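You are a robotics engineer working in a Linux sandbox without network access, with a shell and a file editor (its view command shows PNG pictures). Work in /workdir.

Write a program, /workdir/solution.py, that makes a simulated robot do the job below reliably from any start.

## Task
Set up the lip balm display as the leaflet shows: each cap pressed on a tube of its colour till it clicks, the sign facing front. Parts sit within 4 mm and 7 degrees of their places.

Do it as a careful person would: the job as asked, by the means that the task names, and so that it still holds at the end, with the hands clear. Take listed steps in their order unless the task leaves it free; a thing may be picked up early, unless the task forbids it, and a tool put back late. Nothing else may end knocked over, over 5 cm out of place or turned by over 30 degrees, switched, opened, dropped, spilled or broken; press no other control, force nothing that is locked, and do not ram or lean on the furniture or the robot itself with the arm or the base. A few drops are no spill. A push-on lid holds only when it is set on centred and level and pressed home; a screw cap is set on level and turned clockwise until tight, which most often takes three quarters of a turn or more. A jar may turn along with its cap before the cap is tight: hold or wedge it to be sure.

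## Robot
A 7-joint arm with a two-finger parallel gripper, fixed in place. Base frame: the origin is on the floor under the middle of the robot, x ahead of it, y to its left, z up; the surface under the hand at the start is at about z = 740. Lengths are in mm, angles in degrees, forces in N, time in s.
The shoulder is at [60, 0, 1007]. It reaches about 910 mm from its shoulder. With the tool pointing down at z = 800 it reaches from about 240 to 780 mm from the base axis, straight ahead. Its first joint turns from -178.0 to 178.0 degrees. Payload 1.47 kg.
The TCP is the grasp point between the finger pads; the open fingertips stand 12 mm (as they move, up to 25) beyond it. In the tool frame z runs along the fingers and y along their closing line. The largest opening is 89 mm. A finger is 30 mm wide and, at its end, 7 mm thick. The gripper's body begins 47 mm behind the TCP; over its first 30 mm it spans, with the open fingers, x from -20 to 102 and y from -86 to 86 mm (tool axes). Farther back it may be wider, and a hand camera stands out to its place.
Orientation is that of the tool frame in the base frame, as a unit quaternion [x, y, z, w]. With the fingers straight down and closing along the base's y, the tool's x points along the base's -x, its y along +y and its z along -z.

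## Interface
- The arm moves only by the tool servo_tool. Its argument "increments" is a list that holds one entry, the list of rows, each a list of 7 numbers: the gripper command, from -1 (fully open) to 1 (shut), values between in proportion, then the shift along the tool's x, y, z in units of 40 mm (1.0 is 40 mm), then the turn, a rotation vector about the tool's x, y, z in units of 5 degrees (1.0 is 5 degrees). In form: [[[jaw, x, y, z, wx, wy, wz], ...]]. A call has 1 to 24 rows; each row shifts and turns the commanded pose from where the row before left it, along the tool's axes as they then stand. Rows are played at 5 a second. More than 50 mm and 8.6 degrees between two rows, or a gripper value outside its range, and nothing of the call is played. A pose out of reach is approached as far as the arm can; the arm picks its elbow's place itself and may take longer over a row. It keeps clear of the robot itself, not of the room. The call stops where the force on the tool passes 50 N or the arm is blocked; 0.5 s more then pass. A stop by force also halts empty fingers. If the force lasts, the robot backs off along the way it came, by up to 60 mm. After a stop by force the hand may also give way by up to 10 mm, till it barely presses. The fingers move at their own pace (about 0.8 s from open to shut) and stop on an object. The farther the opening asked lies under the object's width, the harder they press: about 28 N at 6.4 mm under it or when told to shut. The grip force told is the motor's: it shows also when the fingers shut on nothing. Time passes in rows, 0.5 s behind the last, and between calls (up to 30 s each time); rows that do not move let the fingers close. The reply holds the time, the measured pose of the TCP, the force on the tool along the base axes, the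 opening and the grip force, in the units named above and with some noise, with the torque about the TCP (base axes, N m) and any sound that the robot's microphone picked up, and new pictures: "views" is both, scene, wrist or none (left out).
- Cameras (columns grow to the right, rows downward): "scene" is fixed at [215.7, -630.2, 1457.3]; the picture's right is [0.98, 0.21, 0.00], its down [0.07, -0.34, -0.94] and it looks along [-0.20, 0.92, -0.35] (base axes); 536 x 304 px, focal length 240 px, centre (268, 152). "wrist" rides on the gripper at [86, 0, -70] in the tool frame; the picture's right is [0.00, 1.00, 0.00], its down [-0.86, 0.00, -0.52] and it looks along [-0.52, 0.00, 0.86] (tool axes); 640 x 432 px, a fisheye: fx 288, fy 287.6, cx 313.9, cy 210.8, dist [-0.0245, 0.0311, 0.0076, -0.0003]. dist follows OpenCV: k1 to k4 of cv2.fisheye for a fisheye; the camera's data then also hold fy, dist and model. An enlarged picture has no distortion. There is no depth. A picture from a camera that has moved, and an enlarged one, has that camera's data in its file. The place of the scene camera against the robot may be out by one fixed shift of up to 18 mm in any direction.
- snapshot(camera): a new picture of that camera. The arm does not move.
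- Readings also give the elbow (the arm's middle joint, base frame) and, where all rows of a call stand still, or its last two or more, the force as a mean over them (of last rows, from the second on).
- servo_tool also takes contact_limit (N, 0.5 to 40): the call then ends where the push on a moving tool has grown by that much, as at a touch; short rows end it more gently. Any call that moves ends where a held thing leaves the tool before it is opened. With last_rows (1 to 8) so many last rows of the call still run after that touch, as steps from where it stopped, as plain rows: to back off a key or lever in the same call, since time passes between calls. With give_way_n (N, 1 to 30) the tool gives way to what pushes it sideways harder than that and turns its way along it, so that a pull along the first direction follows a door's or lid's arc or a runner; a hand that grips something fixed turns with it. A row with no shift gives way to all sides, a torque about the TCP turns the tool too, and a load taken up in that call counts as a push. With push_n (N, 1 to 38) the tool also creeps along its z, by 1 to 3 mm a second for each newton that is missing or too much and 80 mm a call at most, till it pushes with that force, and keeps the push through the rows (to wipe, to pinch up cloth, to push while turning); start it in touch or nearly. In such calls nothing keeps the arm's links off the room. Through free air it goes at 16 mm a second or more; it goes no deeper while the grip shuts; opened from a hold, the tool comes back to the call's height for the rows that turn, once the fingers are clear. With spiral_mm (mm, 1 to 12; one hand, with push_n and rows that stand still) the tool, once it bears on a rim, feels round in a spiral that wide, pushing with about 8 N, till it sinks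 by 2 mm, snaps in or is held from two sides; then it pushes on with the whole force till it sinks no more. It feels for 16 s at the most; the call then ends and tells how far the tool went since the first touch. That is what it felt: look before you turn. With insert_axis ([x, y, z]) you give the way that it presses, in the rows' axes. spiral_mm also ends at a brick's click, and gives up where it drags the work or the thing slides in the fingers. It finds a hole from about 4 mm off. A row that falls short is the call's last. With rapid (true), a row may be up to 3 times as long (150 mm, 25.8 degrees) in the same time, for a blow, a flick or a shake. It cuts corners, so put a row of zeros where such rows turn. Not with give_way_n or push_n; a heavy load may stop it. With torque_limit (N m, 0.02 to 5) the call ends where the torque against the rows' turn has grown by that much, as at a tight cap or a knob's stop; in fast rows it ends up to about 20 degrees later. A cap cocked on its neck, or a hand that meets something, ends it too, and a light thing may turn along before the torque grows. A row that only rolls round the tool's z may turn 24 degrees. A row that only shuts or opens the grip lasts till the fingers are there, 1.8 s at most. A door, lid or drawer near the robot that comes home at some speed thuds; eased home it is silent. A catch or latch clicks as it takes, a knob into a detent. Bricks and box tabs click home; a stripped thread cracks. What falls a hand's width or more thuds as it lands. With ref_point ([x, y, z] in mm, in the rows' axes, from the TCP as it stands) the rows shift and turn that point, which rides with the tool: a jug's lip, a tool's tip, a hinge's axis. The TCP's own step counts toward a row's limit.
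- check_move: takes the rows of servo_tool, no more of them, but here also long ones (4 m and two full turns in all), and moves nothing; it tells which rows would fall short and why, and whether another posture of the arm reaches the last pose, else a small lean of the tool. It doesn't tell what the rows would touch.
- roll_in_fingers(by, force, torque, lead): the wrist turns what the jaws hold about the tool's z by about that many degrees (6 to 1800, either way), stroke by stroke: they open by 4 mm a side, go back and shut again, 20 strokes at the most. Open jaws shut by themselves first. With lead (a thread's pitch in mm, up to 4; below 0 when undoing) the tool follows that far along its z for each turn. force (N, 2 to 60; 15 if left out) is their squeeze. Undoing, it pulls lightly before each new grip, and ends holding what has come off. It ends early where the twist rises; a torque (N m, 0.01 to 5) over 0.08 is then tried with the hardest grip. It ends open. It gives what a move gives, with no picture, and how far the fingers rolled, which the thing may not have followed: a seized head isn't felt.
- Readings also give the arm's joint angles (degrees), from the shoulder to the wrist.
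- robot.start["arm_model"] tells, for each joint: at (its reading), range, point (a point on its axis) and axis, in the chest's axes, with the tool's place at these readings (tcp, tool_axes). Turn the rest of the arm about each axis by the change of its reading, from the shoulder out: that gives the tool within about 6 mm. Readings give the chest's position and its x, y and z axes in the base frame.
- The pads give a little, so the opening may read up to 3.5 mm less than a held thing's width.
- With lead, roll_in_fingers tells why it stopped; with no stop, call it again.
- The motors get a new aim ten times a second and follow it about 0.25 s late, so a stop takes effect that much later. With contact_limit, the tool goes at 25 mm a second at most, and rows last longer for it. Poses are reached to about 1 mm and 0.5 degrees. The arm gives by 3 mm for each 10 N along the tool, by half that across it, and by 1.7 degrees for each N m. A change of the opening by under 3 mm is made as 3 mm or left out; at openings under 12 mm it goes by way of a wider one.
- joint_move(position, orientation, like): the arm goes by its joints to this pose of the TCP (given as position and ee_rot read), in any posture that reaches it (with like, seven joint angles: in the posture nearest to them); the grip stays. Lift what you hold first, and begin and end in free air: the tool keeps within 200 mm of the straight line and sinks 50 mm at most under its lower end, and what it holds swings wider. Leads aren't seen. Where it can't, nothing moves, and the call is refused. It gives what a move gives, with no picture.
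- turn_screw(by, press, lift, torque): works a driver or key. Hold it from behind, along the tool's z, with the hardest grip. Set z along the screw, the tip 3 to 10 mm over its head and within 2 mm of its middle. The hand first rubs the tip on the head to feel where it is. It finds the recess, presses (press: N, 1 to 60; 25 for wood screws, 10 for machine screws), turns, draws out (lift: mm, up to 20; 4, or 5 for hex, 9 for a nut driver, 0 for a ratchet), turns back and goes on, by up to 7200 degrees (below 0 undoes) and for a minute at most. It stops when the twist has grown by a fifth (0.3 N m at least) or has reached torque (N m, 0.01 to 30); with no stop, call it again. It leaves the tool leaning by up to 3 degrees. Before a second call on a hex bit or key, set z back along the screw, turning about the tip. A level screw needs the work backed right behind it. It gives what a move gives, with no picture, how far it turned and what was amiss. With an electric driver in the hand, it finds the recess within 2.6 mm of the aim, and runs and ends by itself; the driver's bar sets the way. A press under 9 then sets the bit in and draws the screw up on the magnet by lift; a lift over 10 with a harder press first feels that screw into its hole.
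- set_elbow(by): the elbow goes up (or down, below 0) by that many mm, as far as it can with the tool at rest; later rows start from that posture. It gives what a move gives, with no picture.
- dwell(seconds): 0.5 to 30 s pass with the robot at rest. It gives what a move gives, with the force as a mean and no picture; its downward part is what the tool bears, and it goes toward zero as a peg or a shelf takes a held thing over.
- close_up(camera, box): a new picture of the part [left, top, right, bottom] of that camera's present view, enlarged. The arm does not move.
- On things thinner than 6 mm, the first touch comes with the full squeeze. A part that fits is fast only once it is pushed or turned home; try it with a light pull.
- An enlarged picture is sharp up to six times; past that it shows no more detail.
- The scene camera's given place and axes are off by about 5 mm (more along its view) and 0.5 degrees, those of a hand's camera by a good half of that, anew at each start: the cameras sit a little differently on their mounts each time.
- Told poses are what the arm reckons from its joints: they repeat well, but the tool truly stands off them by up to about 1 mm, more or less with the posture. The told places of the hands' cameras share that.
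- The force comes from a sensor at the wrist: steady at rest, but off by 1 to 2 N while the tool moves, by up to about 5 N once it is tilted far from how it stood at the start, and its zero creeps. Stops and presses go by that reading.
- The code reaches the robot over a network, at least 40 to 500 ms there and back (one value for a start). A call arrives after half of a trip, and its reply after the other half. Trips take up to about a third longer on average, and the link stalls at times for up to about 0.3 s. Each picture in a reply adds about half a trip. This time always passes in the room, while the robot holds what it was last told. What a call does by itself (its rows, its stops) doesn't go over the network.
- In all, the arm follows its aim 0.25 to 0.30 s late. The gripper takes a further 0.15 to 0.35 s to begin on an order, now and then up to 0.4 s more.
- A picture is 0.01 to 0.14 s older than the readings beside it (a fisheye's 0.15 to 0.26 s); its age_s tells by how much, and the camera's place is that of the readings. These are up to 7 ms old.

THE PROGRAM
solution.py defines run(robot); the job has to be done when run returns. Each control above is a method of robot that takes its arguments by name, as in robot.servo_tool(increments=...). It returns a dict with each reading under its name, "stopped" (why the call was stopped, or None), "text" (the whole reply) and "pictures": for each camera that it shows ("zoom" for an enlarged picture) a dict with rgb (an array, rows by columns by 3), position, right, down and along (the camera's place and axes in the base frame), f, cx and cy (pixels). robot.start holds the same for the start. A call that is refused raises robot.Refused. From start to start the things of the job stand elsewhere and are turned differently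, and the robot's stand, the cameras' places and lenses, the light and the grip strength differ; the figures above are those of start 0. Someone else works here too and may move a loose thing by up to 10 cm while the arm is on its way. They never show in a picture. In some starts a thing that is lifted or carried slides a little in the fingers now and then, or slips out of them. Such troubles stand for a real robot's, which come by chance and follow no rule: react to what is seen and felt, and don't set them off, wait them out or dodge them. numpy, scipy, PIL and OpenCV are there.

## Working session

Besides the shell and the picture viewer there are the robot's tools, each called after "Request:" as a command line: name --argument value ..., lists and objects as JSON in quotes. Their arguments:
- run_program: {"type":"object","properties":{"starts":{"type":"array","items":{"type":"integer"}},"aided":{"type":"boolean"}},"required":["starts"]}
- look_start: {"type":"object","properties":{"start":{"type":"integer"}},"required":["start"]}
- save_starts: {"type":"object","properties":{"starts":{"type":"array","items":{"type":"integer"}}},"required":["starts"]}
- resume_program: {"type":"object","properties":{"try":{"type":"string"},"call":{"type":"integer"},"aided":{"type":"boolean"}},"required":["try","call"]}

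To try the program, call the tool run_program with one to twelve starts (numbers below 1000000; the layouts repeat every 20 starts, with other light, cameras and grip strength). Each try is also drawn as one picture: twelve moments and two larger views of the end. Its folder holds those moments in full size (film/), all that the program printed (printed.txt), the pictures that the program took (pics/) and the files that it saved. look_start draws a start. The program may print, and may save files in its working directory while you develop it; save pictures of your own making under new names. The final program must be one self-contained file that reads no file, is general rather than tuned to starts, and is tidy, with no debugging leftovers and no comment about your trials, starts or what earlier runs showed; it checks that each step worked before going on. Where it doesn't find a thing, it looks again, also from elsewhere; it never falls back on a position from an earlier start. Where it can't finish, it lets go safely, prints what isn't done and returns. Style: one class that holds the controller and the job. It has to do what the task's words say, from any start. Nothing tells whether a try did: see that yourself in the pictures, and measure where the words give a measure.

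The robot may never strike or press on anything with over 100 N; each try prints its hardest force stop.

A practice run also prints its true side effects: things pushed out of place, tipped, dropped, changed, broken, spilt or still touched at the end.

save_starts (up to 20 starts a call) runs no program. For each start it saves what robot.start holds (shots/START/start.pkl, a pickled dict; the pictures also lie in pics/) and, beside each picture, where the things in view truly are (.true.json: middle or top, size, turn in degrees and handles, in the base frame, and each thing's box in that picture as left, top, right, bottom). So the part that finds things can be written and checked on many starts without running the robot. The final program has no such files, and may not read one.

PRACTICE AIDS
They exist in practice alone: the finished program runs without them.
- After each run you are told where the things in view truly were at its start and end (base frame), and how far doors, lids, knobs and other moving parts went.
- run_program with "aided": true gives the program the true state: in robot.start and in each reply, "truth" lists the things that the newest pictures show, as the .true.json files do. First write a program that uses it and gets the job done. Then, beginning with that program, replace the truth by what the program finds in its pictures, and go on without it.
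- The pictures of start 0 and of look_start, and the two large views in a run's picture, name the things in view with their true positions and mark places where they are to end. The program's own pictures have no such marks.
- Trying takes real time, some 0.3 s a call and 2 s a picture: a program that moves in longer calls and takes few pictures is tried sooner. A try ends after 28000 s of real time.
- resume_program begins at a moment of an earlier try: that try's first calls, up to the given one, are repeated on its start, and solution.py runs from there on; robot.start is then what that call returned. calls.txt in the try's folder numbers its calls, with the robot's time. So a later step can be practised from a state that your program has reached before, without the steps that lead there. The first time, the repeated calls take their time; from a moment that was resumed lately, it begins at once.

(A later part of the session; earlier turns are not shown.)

```bash
cd /workdir && cat src/40_plan.py && sed -n 1,330p src/50_job.py
```

```text
# ---------------------------------------------------------------- reach, clearance and grips

def azimuth(place):
    return heading(place[:3, 3] - SHOULDER)


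def wrist_roll(hand):
    return wrap(azimuth(hand) - hand_yaw(hand))


def stretch(hand):
    """The distance from shoulder to wrist that this pose asks for."""
    x, y, z = (hand[:3, 3] - SHOULDER) @ hand[:3, :3]
    return np.hypot(z - WRIST_BEHIND, np.hypot(x, y) - WRIST_ASIDE)


def wrist_bend(hand):
    """How far the hand points under the forearm's line, as a sine; the wrist flips where this turns negative."""
    wrist = apply(hand, (0, 0, -WRIST_BEHIND)) - SHOULDER
    out, up = np.hypot(*wrist[:2]) - WRIST_ASIDE, wrist[2]
    reach = np.hypot(out, up)
    fold = np.arccos(np.clip((FOREARM ** 2 + reach ** 2 - UPPER_ARM ** 2) / (2 * FOREARM * reach), -1, 1))
    slope = np.arctan2(up, out) - fold - np.radians(FOREARM_DROOP)
    return hand[:3, 2] @ (np.sin(slope) * along(heading(wrist)) - np.cos(slope) * UP)


def arm_pose(model, joints):
    """The hand's pose at these joint angles."""
    hand = pose(model["tcp"])
    hand[:3, :3] = np.transpose(model["tool_axes"])
    for joint, at, axis, point in reversed(list(zip(joints, model["at"], model["axis"], model["point"]))):
        hand = pose(point, (joint - at) * np.array(axis)) @ shifted(hand, -np.array(point))
    return raised(hand, SHOULDER[2])


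def within_reach(hand):
    for _ in range(5):
        hand = shifted(hand, (np.clip(stretch(hand), ARM_FOLDED, ARM_LENGTH) - stretch(hand)) * along(azimuth(hand)))
    return hand


@lru_cache
def hand_points(opening=OPEN):
    """Points all through the tapering fingers, the gripper's body and the camera's bracket."""
    fingers = [(x, side * (opening / 2 + share * np.interp(up, (0, 18, 34, 40), (7.5, 14, 17, 28))), fingertip(opening) - up)
               for x, side, share, up in grid(span(FINGER_HALF, FINGER_HALF / 2), (-1, 1), (0, 0.5, 1), range(0, 73, 4))]
    body = [grid(np.linspace(back, 104, 12), np.linspace(-66, 66, 12), depths)
            for back, depths in ((-22, (-47, -62)), (-48, (-77, -100, -130, -160)))]
    return np.vstack([fingers, *body])


def lowest(hand):
    return apply(hand, hand_points())[:, 2].min()


def strain(hand, boxes, opening=OPEN):
    """How awkward a pose of the hand is among these obstacles; infinite if it can't be taken."""
    length, bend = stretch(hand), wrist_bend(hand)
    if not ARM_FOLDED < length < ARM_LENGTH or bend < -0.2 or abs(wrist_roll(hand)) > WRIST_ROLL:
        return np.inf
    points = apply(hand, hand_points(opening))
    if points[:, 2].min() < TABLE + 1:
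        return np.inf
    clear = min([distance(points, box).min() for box in boxes if distance(hand[:3, 3], box) < 210], default=99)
    if clear < 1:
        return np.inf
    return ((wrist_roll(hand) / 130) ** 2 + (max(14 - clear, 0) / 4) ** 2 + (180 - lean_of(hand)) / 20
            + max(length + 12 - ARM_LENGTH, 0) / 8 + max(ARM_FOLDED + 60 - length, 0) / 30 + 15 * max(0.15 - bend, 0))


def headroom(points, box, margin):
    """How far the points must rise to pass over the box with that margin."""
    heights = corners_of(box)[:, 2]
    near = distance(points * (1, 1, 0) + heights.mean() * UP, box) < margin
    return heights.max() + margin - points[near, 2].min(initial=np.inf)


def make_grip(part, hand, hold, cost=0.0):
    """hold is the part's pose in the tool frame, cost how awkward the grip is in itself."""
    endwise = min(abs(hold[1, 2]), 1.0) * lying(part)
    width = endwise * SIZE[part.kind][2] + np.sqrt(1 - endwise ** 2) * WIDTHS[part.kind]
    opening = max(width + 8, OPEN + 13 * (part.kind == "sign"))
    return SimpleNamespace(hand=hand, hold=hold, cost=cost, width=width, opening=opening)


def low_grip(part, point, yaw, pitch, width=0.0, cost=0.0):
    """The grip with the fingertips just over that point."""
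    tips = point + (2.5 + FINGER_HALF * abs(np.sin(np.radians(pitch)))) * UP
    hand = hand_pose(tips, yaw, pitch) @ pose((0, 0, -fingertip(width)))
    return make_grip(part, hand, inverse(hand) @ part.pose, cost)


def lying_grips(part):
    """Grips that can stand the part up, and others, by its flanks or its ends, that can only move it."""
    axis, (wide, _, length) = heading(part.pose[:3, 2]), SIZE[part.kind]

    def under(at):
        return apply(part.pose, (0, 0, at)) - wide / 2 * UP
    ways = [low_grip(part, under(at), axis + turn, pitch) for turn, pitch, at in RIGHTING_GRIPS[part.kind]]
    for yaw in (axis, axis + 180):
        for at in np.linspace(5, length - 5, 2 + int(length / 30)):
            ways += [low_grip(part, under(at) + ahead * along(yaw), yaw, pitch, cost=1)
                     for pitch, ahead in ((0, 0), (0, -11), (0, 11), (20, 10), (40, 12))]
        if length < FULL_OPENING - 8 and abs(lean_of(part.pose) - 90) < 8:
            for turn, aside, lift in grid(range(15, 180, 15) if part.kind == "cap" else (75, 90, 105), (0, -9, 9, -12, 12), (0, 6.5)):
                ways.append(low_grip(part, under(length / 2) + aside * along(yaw + turn) + lift * UP, yaw + turn, 0, length,
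                                     2 + abs(aside) / 6 + lift + 8 * (turn != 90)))
    return ways


def grips(part):
    """The ways to take the part."""
    if lying(part):
        return lying_grips(part)
    (height, depth), is_sign, is_cap = GRIPS[part.kind], part.kind == "sign", part.kind == "cap"
    place = upright(part.pose[:3, 3] if standing(part) else ground_under(part), heading(part.pose[:3, 0]))
    if part.kind == "tube":
        place = part.pose
    ways = [] if standing(part) else [low_grip(part, place[:3, 3] + 8 * along(yaw), yaw, -10) for yaw in range(0, 360, 15)]
    for yaw, pitch, aside, lean, higher in grid(np.arange(0, 360, TURNS[part.kind]), (0, 12, 24), ASIDES[part.kind],
                                                span(3.5 * is_sign, 3.5), (0, 4.5) if is_cap else [0]):
        back = FINGER_HALF * np.tan(np.radians(pitch)) * is_cap
        grip = hand_pose((0, 0, height + higher), yaw, pitch) @ pose((aside, 0, -depth - back))
        hand = place @ pose(turn=(lean, 0, 0)) @ grip
        hold = inverse(grip) if standing(part) else inverse(hand) @ part.pose
        ways.append(make_grip(part, hand, hold, (aside / (90 if is_sign else 3.6)) ** 2 + 2 * higher))
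    return ways


def all_turns(kind, place):
    """The poses that count as this place."""
    return [place @ upright((0, 0, 0), a) for a in (range(0, 360, 15) if kind in ("tube", "cap") else [0])]


def righted_places(part, hold, spot):
    """The poses in which the part, held so, can be left to stand at this spot of the table. A cap is
    left tilted, to keep the hand off the table, and tips the rest of the way: from lying onto its
    foot, from its head onto its side."""
    pitch = np.degrees(np.arctan2(hold[0, 2], -hold[2, 2]))
    if part.kind == "cap" and (-30 < pitch < 82 or 160 < pitch < 175):
        pitch = np.clip(pitch, -12, 64)
    if abs(hold[1, 2]) > 0.2 or abs(pitch) > 70:
        return []
    places = [hand_pose((0, 0, 0), yaw, pitch) @ hold for yaw in azimuth(pose(spot)) + span(120, 20)]
    rims = np.vstack([ring((0, 0, z), SIZE[part.kind][0] / 2, 12)[0] for z in (0, SIZE[part.kind][2])])
    return [shifted(place, spot - (*middle_of(part, place)[:2], apply(place, rims)[:, 2].min())) for place in places]


def moved_places(part, hold, spot):
    """The poses at this spot of the table in which the part rests as it did; if lying, across the arm's reach."""
    rest = inverse(upright(ground_under(part), heading(part.pose[:3, 2 * lying(part)]))) @ part.pose
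    turns = (-110, -90, -70, 70, 90, 110) if lying(part) else range(0, 360, 45)
    return [upright(spot, azimuth(pose(spot)) + turn) @ rest for turn in turns]


# ---------------------------------------------------------------- the controller and the job

def new_part(kind, colour=None, place=None, sunk=0):
    """sunk is how much of its foot is hidden in a hole, quality how well it fitted the picture,
    at_home whether it was found in its holder."""
    return SimpleNamespace(kind=kind, colour=colour, pose=place, sunk=sunk, quality=0.0, at_home=False)


def alike(a, b):
    return (a.kind, a.colour) == (b.kind, b.colour)


def ways_to_rest(kind, fallen, may_lean):
    """(ground, tilts, play) for each way in which a part may be found."""
    flat = (4, 4, 0.01, 0.01, 0.01, 6)
    if kind == "sign":
        return [(RESTS[kind], [pose(turn=(lean, 0, 0)) for lean in (-8, -4, 4, 8)], (4, 4, 0.01, 1.5, 1.5, 6))]
    if not fallen:
        askew = [(RESTS[kind], [pose(turn=9 * along(a)) for a in range(0, 360, 60)], (4, 4, 0.01, 3, 3, 6))]
        grounds = dict.fromkeys([RESTS[kind]] + GROUNDS[:1 if kind == "post" else None])
        return [(ground, [pose()], flat) for ground in grounds] + askew * (may_lean and kind == "tube")
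    leaning = [(GROUNDS[0], [laid(kind, slope) for slope in SLOPES], (4, 4, 1.5, 6, 6, 6))]
    return [(ground, [laid(kind)], flat) for ground in GROUNDS] + leaning * (may_lean and kind != "cap")


def leaflet_steps():
    """The steps in their order; a step's seat is its part's place in the stand's frame."""
    steps = []
    for row, (y, level) in ROWS.items():
        for kind, z in (("tube", level - TUBE_DEPTH), ("cap", level - TUBE_DEPTH + SHOULDER_OF_TUBE)):
            steps += [(f"{colour} {kind} of the {row} row", kind, colour, upright((x, y, z)))
                      for colour, x in COLUMNS.items()]
    foot = SIZE["stand"][2] - POST_DEPTH
    steps += [("left post", "post", None, upright((-POST_X, POST_Y, foot))),
              ("right post", "post", None, upright((POST_X, POST_Y, foot), 180)),
              ("sign", "sign", None, upright((0, POST_Y, foot + SIZE["post"][2] - SLOT_DEPTH)))]
    return [SimpleNamespace(name=name, kind=kind, colour=colour, seat=seat, done=False)
            for name, kind, colour, seat in steps]


class DisplayJob:
    """A step that goes wrong raises RuntimeError, and is tried again after a new look round."""

    def __init__(self, robot):
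        self.robot = robot
        self.steps = leaflet_steps()
        self.stand = new_part("stand")
        self.loose, self.holders = [], {}
        self.held = self.grip = None   # the part in the fingers, and how it was taken
        self.mishaps = []   # the points of the table where parts were lost or set down
        self.setbacks = []   # the hand's poses at those of the present step
        self.heard = ""
        self.read(robot.start)
        self.aim, self.jaws = self.hand, self.opening
        self.outlook = azimuth(self.hand)   # at which the stand is expected
        self.mount, self.white = np.eye(4), None
        self.lens = self.overview()

    # ------------------------------------------------------------ the arm

    def read(self, reply):
        self.hand = pose(reply["position"])
        self.hand[:3, :3] = Rotation.from_quat(reply["ee_rot"]).as_matrix()
        self.opening, self.joints = reply["gripper_width"], reply["joint angles"]
        self.heard += str(reply.get("heard") or "")

    def play(self, aims, **options):
        """Takes the tool through these poses; tells why it was stopped on the way, if it was."""
        for first in range(0, max(len(aims) - 1, 1), 23):
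            rows, start = [], self.aim
            for aim in aims[first:first + 24]:
                change, self.aim = inverse(self.aim) @ aim, aim
                rows.append([1 - 2 * min(self.jaws / FULL_OPENING, 1), *change[:3, 3] / 40, *turn_of(change) / 5])
            reply = self.robot.servo_tool(increments=[np.array(rows).tolist()], **options)
            self.read(reply)
            lag = inverse(self.aim) @ self.hand
            if "on the row's line" in (reply["stopped"] or ""):
                way = unit((self.aim - start)[:3, 3])
                self.aim = shifted(self.aim, way * (way @ (self.hand - self.aim)[:3, 3]))
            elif reply["stopped"] or "push_n" in options:
                self.aim = self.hand
            elif "contact_limit" in options:
                pass
            elif np.linalg.norm(lag[:3, 3]) > 2:
                self.aim = self.hand
            else:
                self.aim = self.aim @ pose(0.3 * lag[:3, 3], 0.3 * turn_of(lag))
            if reply["stopped"]:
                return reply["stopped"]
        return ""

    def path(self, goal, step):
        """Poses from the present aim to goal, turning the way round that the wrist allows."""
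        ends = (self.aim, goal)
        rolls = (self.joints[6] + wrap(wrist_roll(self.aim) - self.joints[6]), wrist_roll(goal))
        yaws = [azimuth(end) - roll for end, roll in zip(ends, rolls)]
        start, stop = [np.r_[end[:3, 3], yaw, turn_of(inverse(hand_pose((0, 0, 0), yaw)) @ end)]
                       for end, yaw in zip(ends, yaws)]
        way = stop - start
        count = int(max(np.linalg.norm(way[:3]) / step, (abs(way[3]) + np.linalg.norm(way[4:])) / 7.5)) + 1
        return [within_reach(hand_pose(at[:3], at[3]) @ pose(turn=at[4:]))
                for at in np.linspace(start, stop, count + 1)[1:]]

    def follow(self, aims):
        """Through free air."""
        stop = self.play(aims + aims[-1:])
        if "left the tool" in stop and not self.held:
            self.move(aims[-1])
        elif stop or np.linalg.norm((self.hand - aims[-1])[:3, 3]) > 10:
            raise RuntimeError(f"a move fell short ({stop or 'out of reach'})")

    def move(self, goal, step=35.0):
        self.follow(self.path(goal, step))

    def feel_to(self, goal, step=2.0, limit=5.0):
        """Slowly, up to a touch; tells if there was one."""
        return self.play(self.path(goal, step), contact_limit=limit)

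    def set_jaws(self, opening):
        self.jaws = opening
        self.play([self.aim] * 3)

    def unwind(self):
        """Brings the arm, high over the table, to its plain posture; in stages where there is no way in one."""
        self.play(self.path(raised(self.aim, max(HIGH - self.aim[2, 3], 0)), 25))
        plain, share = np.array([azimuth(self.aim), *PLAIN_JOINTS]), 1.0
        for _ in range(12):
            joints = self.joints + share * (plain - self.joints)
            goal = arm_pose(self.robot.start["arm_model"], joints)
            try:
                self.read(self.robot.joint_move(position=[*goal[:2, 3], max(goal[2, 3], HIGH)], like=joints.tolist(),
                                                orientation=Rotation.from_matrix(goal[:3, :3]).as_quat().tolist()))
                self.aim = self.hand
                if share == 1:
                    return
                share = 1.0
            except self.robot.Refused:
                share *= 0.6

    def bulk(self):
        """Points through the hand and its load, in the tool frame."""
        if not self.held:
            return hand_points()
        _, low, high = box_of(self.held)
        load = grid(*[np.linspace(a, b, 2 + int((b - a) / 15)) for a, b in zip(low, high)])
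        return np.vstack([hand_points(), apply(self.grip.hold, load)])

    def overhead(self, hand):
        """That pose, raised till the hand and its load pass over everything."""
        tops = [corners_of(box)[:, 2].max() for box in self.obstacles()] + [TABLE + SIZE["post"][2] + 5]
        return raised(hand, max(max(tops) + 15 - apply(hand, self.bulk())[:, 2].min(), 0))

    def travel(self, goal):
        """Up, across and down; an arm that has become twisted is first unwound."""
        above, start = self.overhead(goal), self.overhead(self.aim)
        if start[2, 3] > self.aim[2, 3] + 1:
            self.play(self.path(start, 25))
        if abs(self.joints[2]) > 30 or abs(self.joints[4]) > 80 or self.joints[5] < 10 or self.hand[2, 3] < start[2, 3] - 10:
            self.unwind()
        self.move(above, 20 if self.held else 35)
        if above[2, 3] > goal[2, 3] + 1:
            self.move(goal, 20)

    def carry(self, goal):
        """Takes the held part to goal gently, and low over what lies on the way."""
        aims, boxes = [self.aim] + self.path(goal, 14), self.obstacles()
        needs = [max(TABLE + 32 - points[:, 2].min(), 0, *[headroom(points, box, 12) for box in boxes])
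                 for points in (apply(aim, self.bulk()) for aim in aims)]
        lifts = [max(need - 12 * max(abs(i - j) - 1, 0) for j, need in enumerate(needs)) for i in range(len(aims))]
        self.move(raised(self.aim, lifts[0]), 12)
        self.follow([raised(aim, lift) for aim, lift in zip(aims[1:], lifts[1:])])
        if lifts[-1] > 1:
            self.move(goal, 8)

    def parts(self):
        return self.loose + [self.seated(step) for step in self.steps if step.done]

    def steps_of_stand(self):
        if self.stand.pose is None:
            return []
        place, low, high = box_of(self.stand)
        return [(place, low, np.array([*high[:2], ROWS["front"][1]])), (place, np.array([low[0], STEP_Y, 0]), high)]

    def terrain(self):
        """The boxes of the stand and the holders."""
        return self.steps_of_stand() + [(place, low + (1.5, 1.5, 0), high - (1.5, 1.5, 0))
                                        for place, low, high in map(box_of, self.holders.values())]

    def obstacles(self, but=None):
        """The boxes of all that stands on the table, but for the parts at that pose."""
        return self.terrain() + [box_of(part) for part in self.parts() if but is None or gap(part.pose, but) > 8]

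    # ------------------------------------------------------------ the camera

    def screens(self):
        """The boxes of what may block the camera's view."""
        held = [box_of(self.held, self.hand @ self.grip.hold)] if self.held else []
        return self.steps_of_stand() + [box_of(part) for part in self.parts()] + held

    def overview(self):
        picture = self.robot.snapshot(camera="wrist")["pictures"]["wrist"]
        white = table_colour(picture["rgb"]) if self.white is None else self.white
        return make_view(picture, self.mount, white, self.hand, self.opening, self.screens())

    def close_up(self, points, margin):
        """An enlarged picture of these points, with a margin (mm) round them."""
        points = np.atleast_2d(points)
        camera = self.hand @ inverse(self.lens.hand) @ self.lens.told @ self.mount
        pixels = project(self.lens, points, camera)
        pads = self.lens.focal[0] * np.arctan(margin / np.linalg.norm(points - camera[:3, 3], axis=1))[:, None]
        low, high = (pixels - pads).min(0), (pixels + pads).max(0)
        size = np.array(self.lens.image.shape[1::-1])
        half = min(max((high - low).max() / 2, 45), 200)
        middle = np.clip((low + high) / 2, half, size - half)
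        box = np.r_[middle - half, middle + half].astype(int).tolist()
        picture = self.robot.close_up(camera="wrist", box=box)["pictures"]["zoom"]
        return make_view(picture, self.mount, self.white, self.hand, self.opening, self.screens())

    def viewpoint(self, point, yaw, distance, pitch):
        """The hand's pose that has the point in the middle of the picture."""
        hand = hand_pose((0, 0, 0), yaw, pitch)
        eye = hand @ inverse(self.lens.hand) @ self.lens.told
        return shifted(hand, point - apply(eye, (0, 0, distance)))

    def cover(self, part, hand):
        """How badly the camera sees the part with the hand there: for the stand, or going by setbacks."""
        eye = (hand @ inverse(self.lens.hand) @ self.lens.told)[:3, 3]
        setbacks = sum(gap(hand, other) < 80 and np.linalg.norm(turn_of(inverse(hand) @ other)) < 35 for other in self.setbacks)
        return behind(corners_of(box_of(part)), self.steps_of_stand(), eye).mean() + setbacks / 3

    def look_from(self, part, point, *sides):
        """Takes the camera to where it looks down at that point of the part from about one of these headings."""
        hands = [(abs(turn) / 20, self.overhead(self.viewpoint(point, side + turn + back, 250, pitch)))
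                 for side in sides for turn in span(60, 20) for back, pitch in ((0, 0), (0, 30), (180, 60))]
        self.travel(min(hands, key=lambda choice: choice[0] + strain(choice[1], []) + 10 * self.cover(part, choice[1]))[1])

    def stations(self, middle, spots=()):
        """Goes to one viewpoint after another round that azimuth, and over the spots, with an overview from each."""
        self.jaws = 0 if self.held else OPEN
        hands = [hand_pose(SHOULDER + radius * along(middle + turn) + 73 * UP, middle + turn, pitch)
                 for turn, radius, pitch in STATIONS]
        hands[2:2] = [self.overhead(within_reach(self.viewpoint(spot, azimuth(pose(spot)) + turn, 340, 15)))
                      for spot in spots for turn in (-100, 0, 100)]
        for hand in hands:
            try:
                self.travel(hand)
            except (RuntimeError, self.robot.Refused):
                self.unwind()
            yield self.overview()

    # ------------------------------------------------------------ finding things

    def find_stand(self, hunch=0.4):
        """Looks round the present outlook, and turns toward anything aside that fits better than the hunch."""
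        for view in self.stations(self.outlook):
            for spot in blobs(view, "brown", 60, 220):
                places = [upright((*spot[:2], TABLE), yaw) for yaw in range(0, 360, 6)]
                place, quality = locate(view, self.stand, places, grid(span(48, 4), span(48, 4), [0]), 4,
                                        (10, 10, 10, 0.01, 0.01, 5))
                if quality > hunch and abs(azimuth(place) - self.outlook) > 20:
                    self.outlook = np.clip(azimuth(place), -90, 90)
                    return self.find_stand(quality + 0.03)
                if quality > (0.55 if self.stand.pose is not None and gap(place, self.stand.pose) < 10 else 0.7):
                    self.stand.pose, self.outlook = upright((*place[:2, 3], TABLE), heading(place[:3, 0])), azimuth(place)
                    self.white = table_colour(view.rgb) if self.white is None else self.white
                    return
        self.outlook = (self.outlook + 155) % 180 - 90 if self.stand.pose is None else azimuth(self.stand.pose)
        raise RuntimeError("the stand is not in sight")

    def calibrate_camera(self):
        middle, views = self.stand.pose[:3, 3] + 20 * UP, []
        for roll, distance, pitch in ((-120, 270, 0), (-40, 230, 0), (40, 250, 25), (120, 230, 0)):
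            self.travel(self.viewpoint(middle, azimuth(self.stand.pose) - roll, distance, pitch))
            views.append(self.close_up(middle, 115))
        result = calibrate(views, self.stand)
        if result is None:
            raise RuntimeError("the views of the stand don't agree")
        self.mount, self.stand.pose = result

    def seated(self, step):
        return new_part(step.kind, step.colour, self.stand.pose @ step.seat, SINKS[step.kind] * (step.kind != "cap"))

    def missing(self, sort):
        """Whether fewer such parts are known than are still needed."""
        return sum(alike(part, sort) for part in self.loose) < sum(alike(step, sort) and not step.done for step in self.steps)

    def recognise(self, view, sort, spot, radius, step, others, yaws=None, fallen=False):
        """The part of that sort which fits best within radius of the spot, clear of the others. It may rest
        in its holder, on any ground that is there or against something; the spot is 25 mm over its ground."""
        kind, eye = sort.kind, view.camera[:3, 3]
        if yaws is None and kind == "sign":
            yaws = heading(spot - eye) - 90 + span(76, 4)
        elif yaws is None:
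            yaws = range(0, 360, 8 if kind == "post" else 12) if fallen or kind == "post" else [0]
        best, merit = new_part(kind, sort.colour), 0
        for (colour, level, sunk), tilts, play in ways_to_rest(kind, fallen, bool(self.mishaps)):
            middle = eye + (spot - eye) * (TABLE + level + 25 - eye[2]) / (spot[2] - eye[2])
            shifts = grid(span(radius, step), span(radius, step), [0]) + (*middle[:2], 0)
            part, leaning = new_part(kind, sort.colour, sunk=sunk), fallen and len(tilts) > 1
            part.at_home = (colour, level, sunk) == RESTS[kind] and not fallen
            shifts = shifts[leaning | self.allows(part, shifts, level, others)]
            if not len(shifts) or ground_share(view, colour, middle - (25 - sunk) * UP, 15, radius + 8) < 0.06:
                continue
            places = [upright((0, 0, TABLE + level), yaw) @ tilt for yaw in yaws for tilt in tilts]
            part.pose, part.quality = locate(view, part, places, shifts, step, play)
            share = ground_share(view, colour, ground_under(part) + sunk * UP, 14)
            score = part.quality + 0.3 * share + 0.05 * part.at_home - 0.05 * leaning
            if score > merit and (self.leans(part, others) if leaning else self.allows(part, middle_of(part)[None], level, others)[0]):
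                best, merit = part, score
            if merit > 1.05:
                break
        return best

    def allows(self, part, points, level, others):
        """Under which of the points the part can rest at that level: clear of the others, and in its holder
        or on the ground there. A post is astray only where one may have been left."""
        flat, holder = points * (1, 1, 0), self.holders.get(HOLDERS[part.kind])
        possible = np.ones(len(points), bool)
        for other in others:
            possible &= distance(flat + middle_of(other)[2] * UP, box_of(other)) > 6
        if part.at_home:
            return possible & (holder is None or levels_at(points, [box_of(holder)]) > 0)
        if part.kind == "post":
            possible &= np.any([np.linalg.norm(flat - spot * (1, 1, 0), axis=1) < 220 for spot in self.mishaps], 0)
        return possible & (levels_at(points, self.terrain()) == level)

    def leans(self, part, others):
        """Whether the part, with one end on the table, touches something and passes through nothing."""
```

```bash
cd /workdir && sed -n 331,774p src/50_job.py
```

```text
        nearest = min(distance(axis_of(part), box).min() for box in self.terrain() + [box_of(other) for other in others])
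        return 2 < nearest < 13 and abs(ground_under(part)[2] - TABLE) < 5 and lying(part)

    def finds(self, overview, views, sort, fallen, anywhere):
        """What might be parts of that sort at the overview's patches of its colour or in the rack, on the stand
        and by other parts only if anywhere; views gathers the close-ups taken for it."""
        shade, least, most, radius = PATCHES[sort.kind]
        likeliest = self.mishaps[-1] if fallen and self.mishaps else self.stand.pose[:3, 3]
        spots = sorted(blobs(overview, shade or sort.colour, least, most), key=lambda spot: np.linalg.norm(spot - likeliest))
        if shade and not fallen and "rack" in self.holders:
            spots.insert(0, self.holders["rack"].pose[:3, 3] + 30 * UP)
        tall = [box for box in self.obstacles() if box[2][2] > 25 and sort.colour and not anywhere]
        found = []
        for spot in spots:
            if gap(pose(spot), self.stand.pose) > KIT_RADIUS or any(distance(spot, box) < 8 for box in tall):
                continue
            for _ in range(3):
                if not self.missing(sort):
                    return
                rim = ring(spot, radius + 15, 8)[0]
                if not any(inside(view, rim).all() for view in views):
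                    views.append(self.close_up(spot, 115))
                view = next((view for view in views if inside(view, rim).all()), views[-1])
                view.boxes = self.screens()
                part = self.recognise(view, sort, spot, radius, 2.5, self.parts() + found, fallen=fallen)
                if part.quality > 0.5 and not inside(view, corners_of(box_of(part))).all():
                    part = self.look_closer(part, 20, self.parts() + found)[1]
                if part.quality < 0.5 or not inside(overview, corners_of(box_of(part))).all():
                    break
                found.append(part)
                yield part

    def take_stock(self):
        """Finds the loose parts and their holders, from one viewpoint after another till none is missing. A part
        that is astray or fits poorly counts once it has shown at the same place from two viewpoints, or
        if nothing better turns up."""
        known, self.holders, self.loose, hunches = self.holders, {}, [], []
        sorts = [new_part(kind, colour) for kind in ("tube", "cap") for colour in COLUMNS] + [new_part("post"), new_part("sign")]
        for count, overview in enumerate(self.stations(azimuth(self.stand.pose), self.mishaps[-1:])):
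            views, earlier = [], list(hunches)
            for fallen, sort in [(False, sort) for sort in sorts] + [(True, sort) for sort in sorts if count and sort.kind != "sign"]:
                for part in self.finds(overview, views, sort, fallen, count > 0):
                    twins = [other for other in earlier if alike(other, part) and lying(other) == fallen
                             and np.linalg.norm(middle_of(other) - middle_of(part)) < 3 + SIZE[part.kind][2] / 15]
                    if part.at_home and part.quality > 0.82 or any(part.quality + twin.quality > 1.3 for twin in twins):
                        self.loose.append(max(twins + [part], key=lambda part: part.quality))
                    else:
                        hunches.append(part)
                if not fallen:
                    self.find_holder(overview, HOLDERS[sort.kind], known)
            self.loose = [part for part in self.loose if not part.at_home or self.allows(part, middle_of(part)[None], 0, [])[0]]
            if not any(self.missing(sort) for sort in sorts):
                break
        for part in sorted(hunches, key=lambda part: -part.quality):
            if part.quality > 0.85 and self.missing(part) and all(gap(part.pose, other.pose) > 10 for other in self.loose):
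                self.loose.append(part)
        self.holders = known | self.holders

    def find_holder(self, view, kind, known):
        """Looks for a holder that hasn't been found yet: under its parts, and where it was known to be."""
        seeds = [part for part in self.loose if part.at_home and HOLDERS[part.kind] == kind][:2] + [known.get(kind)]
        holder = new_part(kind, HOLDER_COLOURS[kind])
        for seed in seeds if kind not in self.holders else []:
            if seed is not None:
                view.boxes = self.screens()
                places = [upright((*seed.pose[:2, 3], TABLE), yaw) for yaw in range(0, 180, 5)]
                holder.pose, quality = locate(view, holder, places, grid(span(68, 4), span(68, 4), [0]), 4,
                                              (10, 10, 0.01, 0.01, 0.01, 5))
                if quality > 0.58:
                    self.holders[kind] = holder
                    return

    def look_closer(self, part, radius, others):
        """A close-up of the part, and the best fit in it within radius."""
        view = self.close_up(corners_of(box_of(part)), radius + 8)
        if lying(part):
            yaws = heading(part.pose[:3, 2]) + grid((0, 180) if part.kind == "tube" else (0,), span(radius, 6)).sum(1)
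        else:
            yaws = heading(part.pose[:3, 0]) + {"post": grid(range(0, 360, 90), span(6, 6)).sum(1),
                                                "sign": span(radius / 3, 2)}.get(part.kind, np.zeros(1))
        return view, self.recognise(view, part, ground_under(part) + 25 * UP, radius, 1.5, others, yaws, lying(part))

    def sight(self, part, radius):
        """Looks at a loose part again and puts its pose right; gives the picture."""
        view, found = self.look_closer(part, radius, [other for other in self.parts() if other is not part])
        if lying(part) and abs(lean_of(part.pose) - 90) > 4:   # its slope doesn't show from every side
            place, quality = locate(view, part, [part.pose], grid(span(4, 1), span(4, 1), [0]), 1, (2, 2, 0.5, 1, 1, 1))
            if quality > found.quality - 0.1:
                found.pose, found.quality = place, quality
        if found.quality < 0.6:
            raise RuntimeError(f"the {part.kind} is not where it was")
        part.pose, part.sunk = found.pose, found.sunk
        if part.kind == "cap" and standing(part) and hollowness(view, part, 1) > 0.35:
            part.pose = end_for_end(part)
        return view

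    # ------------------------------------------------------------ handling

    def easiest(self, places, grip):
        """(strain, place) of the place where a part, held so, is easiest to set."""
        return min(((strain(place @ inverse(grip.hold), self.obstacles(place), grip.opening), place) for place in places),
                   key=lambda choice: choice[0], default=(np.inf, None))

    def choose_grip(self, part, places):
        """The easiest grip that takes the part and can set it at one of places(hold), or None."""
        boxes, least, best = self.obstacles(part.pose), np.inf, None
        options = [(grip.cost + strain(grip.hand, boxes, grip.opening) + 12 * self.cover(part, grip.hand), grip)
                   for grip in grips(part)]
        for cost, grip in sorted(options, key=lambda option: option[0]):
            if cost >= least or best and TURNS[part.kind] < 90 and not lying(part):
                break
            cost += self.easiest(places(grip.hold), grip)[0]
            if cost < least:
                least, best = cost, grip
        return best

    def pick(self, part, *choices):
        """Takes the part for the first of the choices (see choose_grip) that it can be gripped for, looking
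        at it on the way and again just before the fingers go round it. Gives that choice's places, or None
        if there is no such grip or the part turns out to stand the other way up."""
        def plan():
            return next(((grip, places) for places in choices if (grip := self.choose_grip(part, places))), (None, None))
        self.jaws, was_standing, is_sign = OPEN, standing(part), part.kind == "sign"
        grip, places = plan()
        if grip is None or is_sign:
            self.look_from(part, middle_of(part), *(heading(part.pose[:3, 1]) + np.array([0, 180])))
        else:
            self.travel(self.overhead(grip.hand))
        self.sight(part, 24)
        if standing(part) != was_standing:
            return None
        grip, places = plan()
        if grip is None:
            return None
        self.jaws = grip.opening
        if np.linalg.norm(turn_of(inverse(grip.hand) @ self.aim)) > 20 or gap(grip.hand, self.aim) > 30:
            self.travel(self.overhead(grip.hand))
        self.move(raised(grip.hand, corners_of(box_of(part))[:, 2].max() + 16 - lowest(grip.hand)), 20)
        self.sight(part, 3 if is_sign else 10)
        self.grip = min(grips(part), key=lambda other: np.linalg.norm((other.hand - grip.hand) * (100, 100, 100, 1)))
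        if self.easiest(places(self.grip.hold), self.grip)[0] == np.inf:
            raise RuntimeError(f"the {part.kind} needs another grip")
        self.take(part)
        return places(self.grip.hold)

    def take(self, part):
        """Lowers the fingers round the part, shuts them and lifts it."""
        hand = self.grip.hand
        self.move(raised(hand, self.aim[2, 3] - hand[2, 3] - 8), 10)
        if self.feel_to(hand, 4 if standing(part) else 2):
            if self.hand[2, 3] > hand[2, 3] + 3:
                raise RuntimeError(f"the fingers met something on the way to the {part.kind}")
            self.move(raised(self.aim, 1.5))
        self.set_jaws(0)
        self.held, self.loose = part, [other for other in self.loose if other is not part]
        self.grip.hold = pose((inverse(self.hand) @ hand)[:3, 3] * (1, 0, 1)) @ self.grip.hold
        self.check_hold()
        lift, part.sunk = part.sunk + 8, 0
        self.move(raised(self.aim, lift), 5)

    def release(self):
        """Opens the fingers and draws them up clear of the part."""
        part, self.held = self.held, None
        self.set_jaws(self.grip.opening)
        top = corners_of(box_of(part, self.hand @ self.grip.hold))[:, 2].max()
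        self.move(raised(self.aim, top + 16 - lowest(self.hand)), 8)

    def holding(self):
        return self.held is not None and WIDTHS[self.held.kind] / 2 < self.opening < self.grip.width + 3

    def check_hold(self):
        if not self.holding():
            raise RuntimeError(f"the {self.held.kind} is not in the fingers")

    def measure_hold(self, view):
        """Finds how the part sits in the fingers: much as it was taken, or slid down."""
        self.check_hold()
        place = view.hand @ self.grip.hold
        frame = upright(apply(view.hand, (0, 0, GRIPS[self.held.kind][1])), hand_yaw(view.hand))
        for drops, play in ((np.arange(0, 12, 0.7), 1.0), (np.zeros(1), 0.1)):
            shifts = grid(span(6, 0.5), span(1.4, 0.7), -drops) @ frame[:3, :3].T
            found, quality = locate(view, self.held, [place], shifts, 0.7, (1, 0.5, play, 0.3, 0.3, 0.4), frame, 1)
            if found[2, 3] < place[2, 3] - 2:
                break
        self.grip.hold = inverse(view.hand) @ found
        return quality

    def measure_stand(self, view):
        place, quality = locate(view, self.stand, [self.stand.pose], grid(span(4, 1), span(4, 1), [0]), 1,
                                (2, 2, 0.01, 0.01, 0.01, 0.3), count=1)
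        if quality < 0.4:
            raise RuntimeError("the stand is not where it was")
        self.stand.pose = place

    def measure_seated(self, view, step):
        """The pose of the step's part in the stand, or None if it isn't there."""
        part = self.seated(step)
        part.pose, quality = locate(view, part, [part.pose], grid(span(3, 1), span(3, 1), [0]), 1,
                                    (2, 2, 0.01, 0.5, 0.5, 2), count=2)
        return part.pose if quality > 0.5 and (part.kind != "cap" or covers_neck(view, part)) else None

    def aim_at(self, step, seat):
        """Looks at the held part and its seat in one picture; gives the hand's pose that seats it."""
        part = self.held
        rim = seat[:3, 3] + SINKS[part.kind] * UP
        view = self.close_up(np.vstack([corners_of(box_of(part, self.hand @ self.grip.hold)), ring(rim, 25, 8)[0]]), 8)
        self.measure_hold(view)
        if part.kind == "cap":
            tube = self.measure_seated(view, self.steps[self.steps.index(step) - len(COLUMNS)])
            if tube is None:
                raise RuntimeError("the tube is not in its hole")
            target = apply(tube, (0, 0, SIZE["tube"][2] - 3))
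        else:
            self.measure_stand(view)
            target = (self.stand.pose @ step.seat)[:3, 3]
        return shifted(seat, (target - seat[:3, 3]) * (1, 1, 0)) @ inverse(self.grip.hold)

    def find_hole(self, goal, depth):
        """Tries the held part at goal, then at points round it, till it sinks in; tells if it did."""
        self.move(raised(goal, depth + 4), 8)
        for offset in np.vstack([np.zeros(3), ring((0, 0, 0), 0.8, 6)[0], ring((0, 0, 0), 1.6, 10)[0], ring((0, 0, 0), 2.4, 12)[0]]):
            aim = shifted(goal, offset)
            if offset.any():
                self.move(raised(aim, self.hand[2, 3] + 2.5 - aim[2, 3]))
            self.feel_to(raised(aim, -3))
            if self.hand[2, 3] - goal[2, 3] < depth / 2:
                return True
            self.check_hold()
        return False

    def set_in(self, step):
        """Sets the held part into its seat and lets go of it; tells if it was felt to be home."""
        depth = SINKS[step.kind]
        seat = self.easiest(all_turns(step.kind, self.seated(step).pose), self.grip)[1]
        goal = seat @ inverse(self.grip.hold)
        aside = -22 * self.stand.pose[:3, 1] * (step.kind == "sign")   # so that no post shows behind it
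        self.carry(shifted(goal, (depth + 20) * UP + aside))
        for _ in range(2):
            goal = self.aim_at(step, seat)
            if self.find_hole(goal, depth):
                home = abs(self.hand[2, 3] - goal[2, 3]) < 2.5
                self.release()
                return home
            self.move(raised(self.aim, goal[2, 3] + depth + 20 - self.aim[2, 3]), 8)
            self.move(shifted(self.aim, aside))
        raise RuntimeError(f"the {step.kind} won't go in")

    def press_home(self, step, place):
        """Presses the part down with the shut fingertips, a cap till it clicks, and checks its height."""
        top = apply(place, (0, 0, SIZE[step.kind][2]))
        touch = hand_pose(top + FINGERTIP * UP, hand_yaw(self.hand))
        self.move(raised(touch, 16))
        self.set_jaws(0)
        for force in (18, 24, 30) if step.kind == "cap" else (8,):
            self.move(raised(touch, 5 if step.kind == "cap" else 14), 5)
            self.feel_to(raised(touch, -GIVE * force - 3), 1, force)
            if "snap" in self.heard:
                break
        height = self.hand[2, 3] - touch[2, 3]
        self.move(raised(touch, 20), 8)
        self.set_jaws(OPEN)
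        if height > 3.5:
            raise RuntimeError(f"the {step.kind} stands {height:.0f} mm too high")

    def inspect(self, step):
        """The part's pose in its seat, seen from above, or None if it isn't there."""
        return self.measure_seated(self.close_up(corners_of(box_of(self.seated(step))), 15), step)

    def free_spots(self):
        """Some spots of bare table by the stand and well inside the table's edge, those with the most room first."""
        middle, boxes = self.stand.pose[:3, 3], self.obstacles()
        points = grid(span(340, 10), span(340, 10), [0]) + middle
        room, bare = np.min([distance(points, box) for box in boxes], 0), False
        for roll in (-80, 80):
            self.travel(self.viewpoint(middle - 60 * along(azimuth(self.stand.pose)), azimuth(self.stand.pose) - roll, 380, 10))
            view = self.overview()
            bare |= (sample(colour_map(view, "lit"), project(view, points)) > 0.9) & ~hidden(view, points, SHOULDER)
        known = (bare | (room < 35)).reshape(int(np.sqrt(len(points))), -1)
        margin = 10 * distance_transform_edt(np.pad(known, 1))[1:-1, 1:-1].ravel()
        reach = np.linalg.norm((points - SHOULDER)[:, :2], axis=1)
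        usable = bare & (room > 35) & (margin > 45) & (reach > 260) & (reach < gap(self.stand.pose, pose(SHOULDER)) + 80)
        merit = np.minimum(room, 80) + np.minimum(margin, 90) / 2 - np.linalg.norm(points - middle, axis=1) / 4
        chosen = []
        for spot in points[usable][np.argsort(-merit[usable])]:
            if all(np.linalg.norm(spot - other) > 45 for other in chosen):
                chosen.append(spot)
        return chosen[:10]

    def room_at(self, spots, part, posing):
        """places(hold) for leaving the part at one of the spots, with the hand short of what is behind the stand."""
        outward, boxes = along(azimuth(self.stand.pose)), self.obstacles(part.pose)

        def fits(place, hold):
            beyond = (apply(place @ inverse(hold), hand_points()) - self.stand.pose[:3, 3]) @ outward
            return beyond.max() < 130 and min(distance(axis_of(part, place), box).min() for box in boxes) > 25
        return lambda hold: [place for spot in spots for place in posing(part, hold, spot) if fits(place, hold)]

    def set_down(self, places):
        """Lowers the held part at the easiest of these places till it rests, and lets go."""
        cost, place = self.easiest(places, self.grip)
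        if cost == np.inf:
            raise RuntimeError(f"there is no room to set the {self.held.kind} down")
        goal = place @ inverse(self.grip.hold)
        self.travel(self.overhead(goal))
        self.check_hold()
        if not self.feel_to(raised(goal, 6), 5):
            self.feel_to(raised(goal, -4), 1, 3)
        if self.hand[2, 3] > goal[2, 3] + 15:
            raise RuntimeError("something is in the way")
        self.mishaps.append(np.array([*place[:2, 3], TABLE]))
        self.release()
        return place

    def look_at_ends(self, part):
        """Finds which way round a cap or a post lies."""
        hollows = []
        for end in (0, 1):
            self.look_from(part, apply(part.pose, (0, 0, end * SIZE[part.kind][2])), heading(part.pose[:3, 2]) + 180 * (1 - end))
            hollows.append(hollowness(self.sight(part, 18), part, end))
        if np.argmax(hollows) != (part.kind == "post"):
            part.pose = end_for_end(part)

    def stand_up(self, part):
        """Moves a part to bare table, as far upright as one grip allows."""
        spots = self.free_spots()
        if lying(part) and part.kind != "tube":
            self.look_at_ends(part)
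        places = self.pick(part, self.room_at(spots, part, righted_places), self.room_at(spots, part, moved_places))
        if places:
            part.pose = self.set_down(places)
            spot = (*middle_of(part)[:2], TABLE)
            if standing(part):
                part.pose = upright(spot, heading(part.pose[:3, 0]))
            elif lying(part):
                part.pose = upright(spot, heading(part.pose[:3, 2])) @ laid(part.kind)
            self.loose.append(part)

    def fetch(self, step, stray_first):
        """Takes a part for the step: the nearest of those astray, or of those in their holders."""
        parts = [part for part in self.loose if alike(part, step)]
        if not parts:
            raise RuntimeError(f"no {step.kind} is in sight")
        part = min(parts, key=lambda part: (part.at_home == stray_first, gap(part.pose, pose(SHOULDER))))
        for _ in range(4):
            if standing(part) and self.pick(part, lambda hold: all_turns(step.kind, self.seated(step).pose)):
                return
            if part.kind != "sign":
                self.stand_up(part)
        raise RuntimeError(f"the {step.kind} can't be gripped for its place")

    def look_at_seat(self, step):
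        """Goes over the step's seat and tells whether its part is there."""
        point = middle_of(self.seated(step)) + SIZE[step.kind][2] / 2 * UP
        yaws = heading(self.stand.pose[:3, 0]) + np.array([-90, -60, -120, -30, -150])
        hands = [hand_pose(point + 60 * UP, yaw) for yaw in yaws]
        self.travel(self.overhead(next(hand for hand in hands if abs(wrist_roll(hand)) < WRIST_ROLL)))
        return self.inspect(step) is not None

    def put_down(self):
        """Leaves the held part on bare table, or the sign where it came from."""
        part = self.held
        if part.kind == "sign":
            self.set_down([upright(part.pose[:3, 3], heading(part.pose[:3, 0]))])
        else:
            self.set_down(self.room_at(self.free_spots(), part, moved_places)(self.grip.hold))

    # ------------------------------------------------------------ the job

    def get_clear(self):
        """Rises over everything, with open fingers unless they hold a part."""
        if not self.holding():
            if self.held:
                self.mishaps.append(np.array([*self.hand[:2, 3], TABLE]))
            self.held = None
            self.set_jaws(self.grip.opening if self.grip else OPEN)
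        self.play(self.path(self.overhead(self.aim), 10))
        self.unwind()

    def prepare(self, attempt):
        if not attempt:
            self.unwind()
        self.find_stand()
        self.calibrate_camera()
        self.take_stock()

    def do_step(self, step, attempt):
        """On a later attempt it first finds out how things stand; every second time, a part that is
        still held is put down and taken anew."""
        home = False
        if attempt:
            self.find_stand()
        else:
            self.heard = ""
        if self.held and attempt % 2 == 0:
            self.put_down()
        if self.held or not (attempt and self.look_at_seat(step)):
            if attempt and not self.held:
                self.take_stock()
            if not self.held:
                self.fetch(step, attempt < 3)
            home = self.set_in(step)
        place = self.inspect(step)
        if place is None:
            raise RuntimeError(f"the {step.kind} is not in its place")
        if "snap" not in self.heard if step.kind == "cap" else not home:
            self.press_home(step, place)
        if step.kind == "cap" and "snap" not in self.heard:
            if attempt < 2:
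                raise RuntimeError("the cap did not click")
            print(f"{step.name}: it is down as far as it goes, but no click was heard")
        step.done = True

    def persist(self, name, action, *arguments):
        """Tries the action again after each setback; tells whether it came to its end."""
        self.setbacks = []
        for attempt in range(ATTEMPTS):
            try:
                if attempt:
                    self.get_clear()
                action(*arguments, attempt)
                return True
            except (RuntimeError, self.robot.Refused) as setback:
                print(f"{name}: {setback}")
                self.setbacks += [] if self.held else [self.hand]
                self.aim = self.hand if isinstance(setback, self.robot.Refused) else self.aim
        return False

    def withdraw(self, attempt):
        if self.held:
            self.put_down()
        self.travel(raised(self.overhead(self.aim), 40))

    def run(self):
        if self.persist("looking round", self.prepare):
            for step in self.steps:
                if not self.persist(step.name, self.do_step, step):
                    break
        self.persist("withdrawing", self.withdraw)
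        undone = [step.name for step in self.steps if not step.done]
        print("Not done: " + ", ".join(undone) if undone else "The display is set up.")


def run(robot):
    DisplayJob(robot).run()
```

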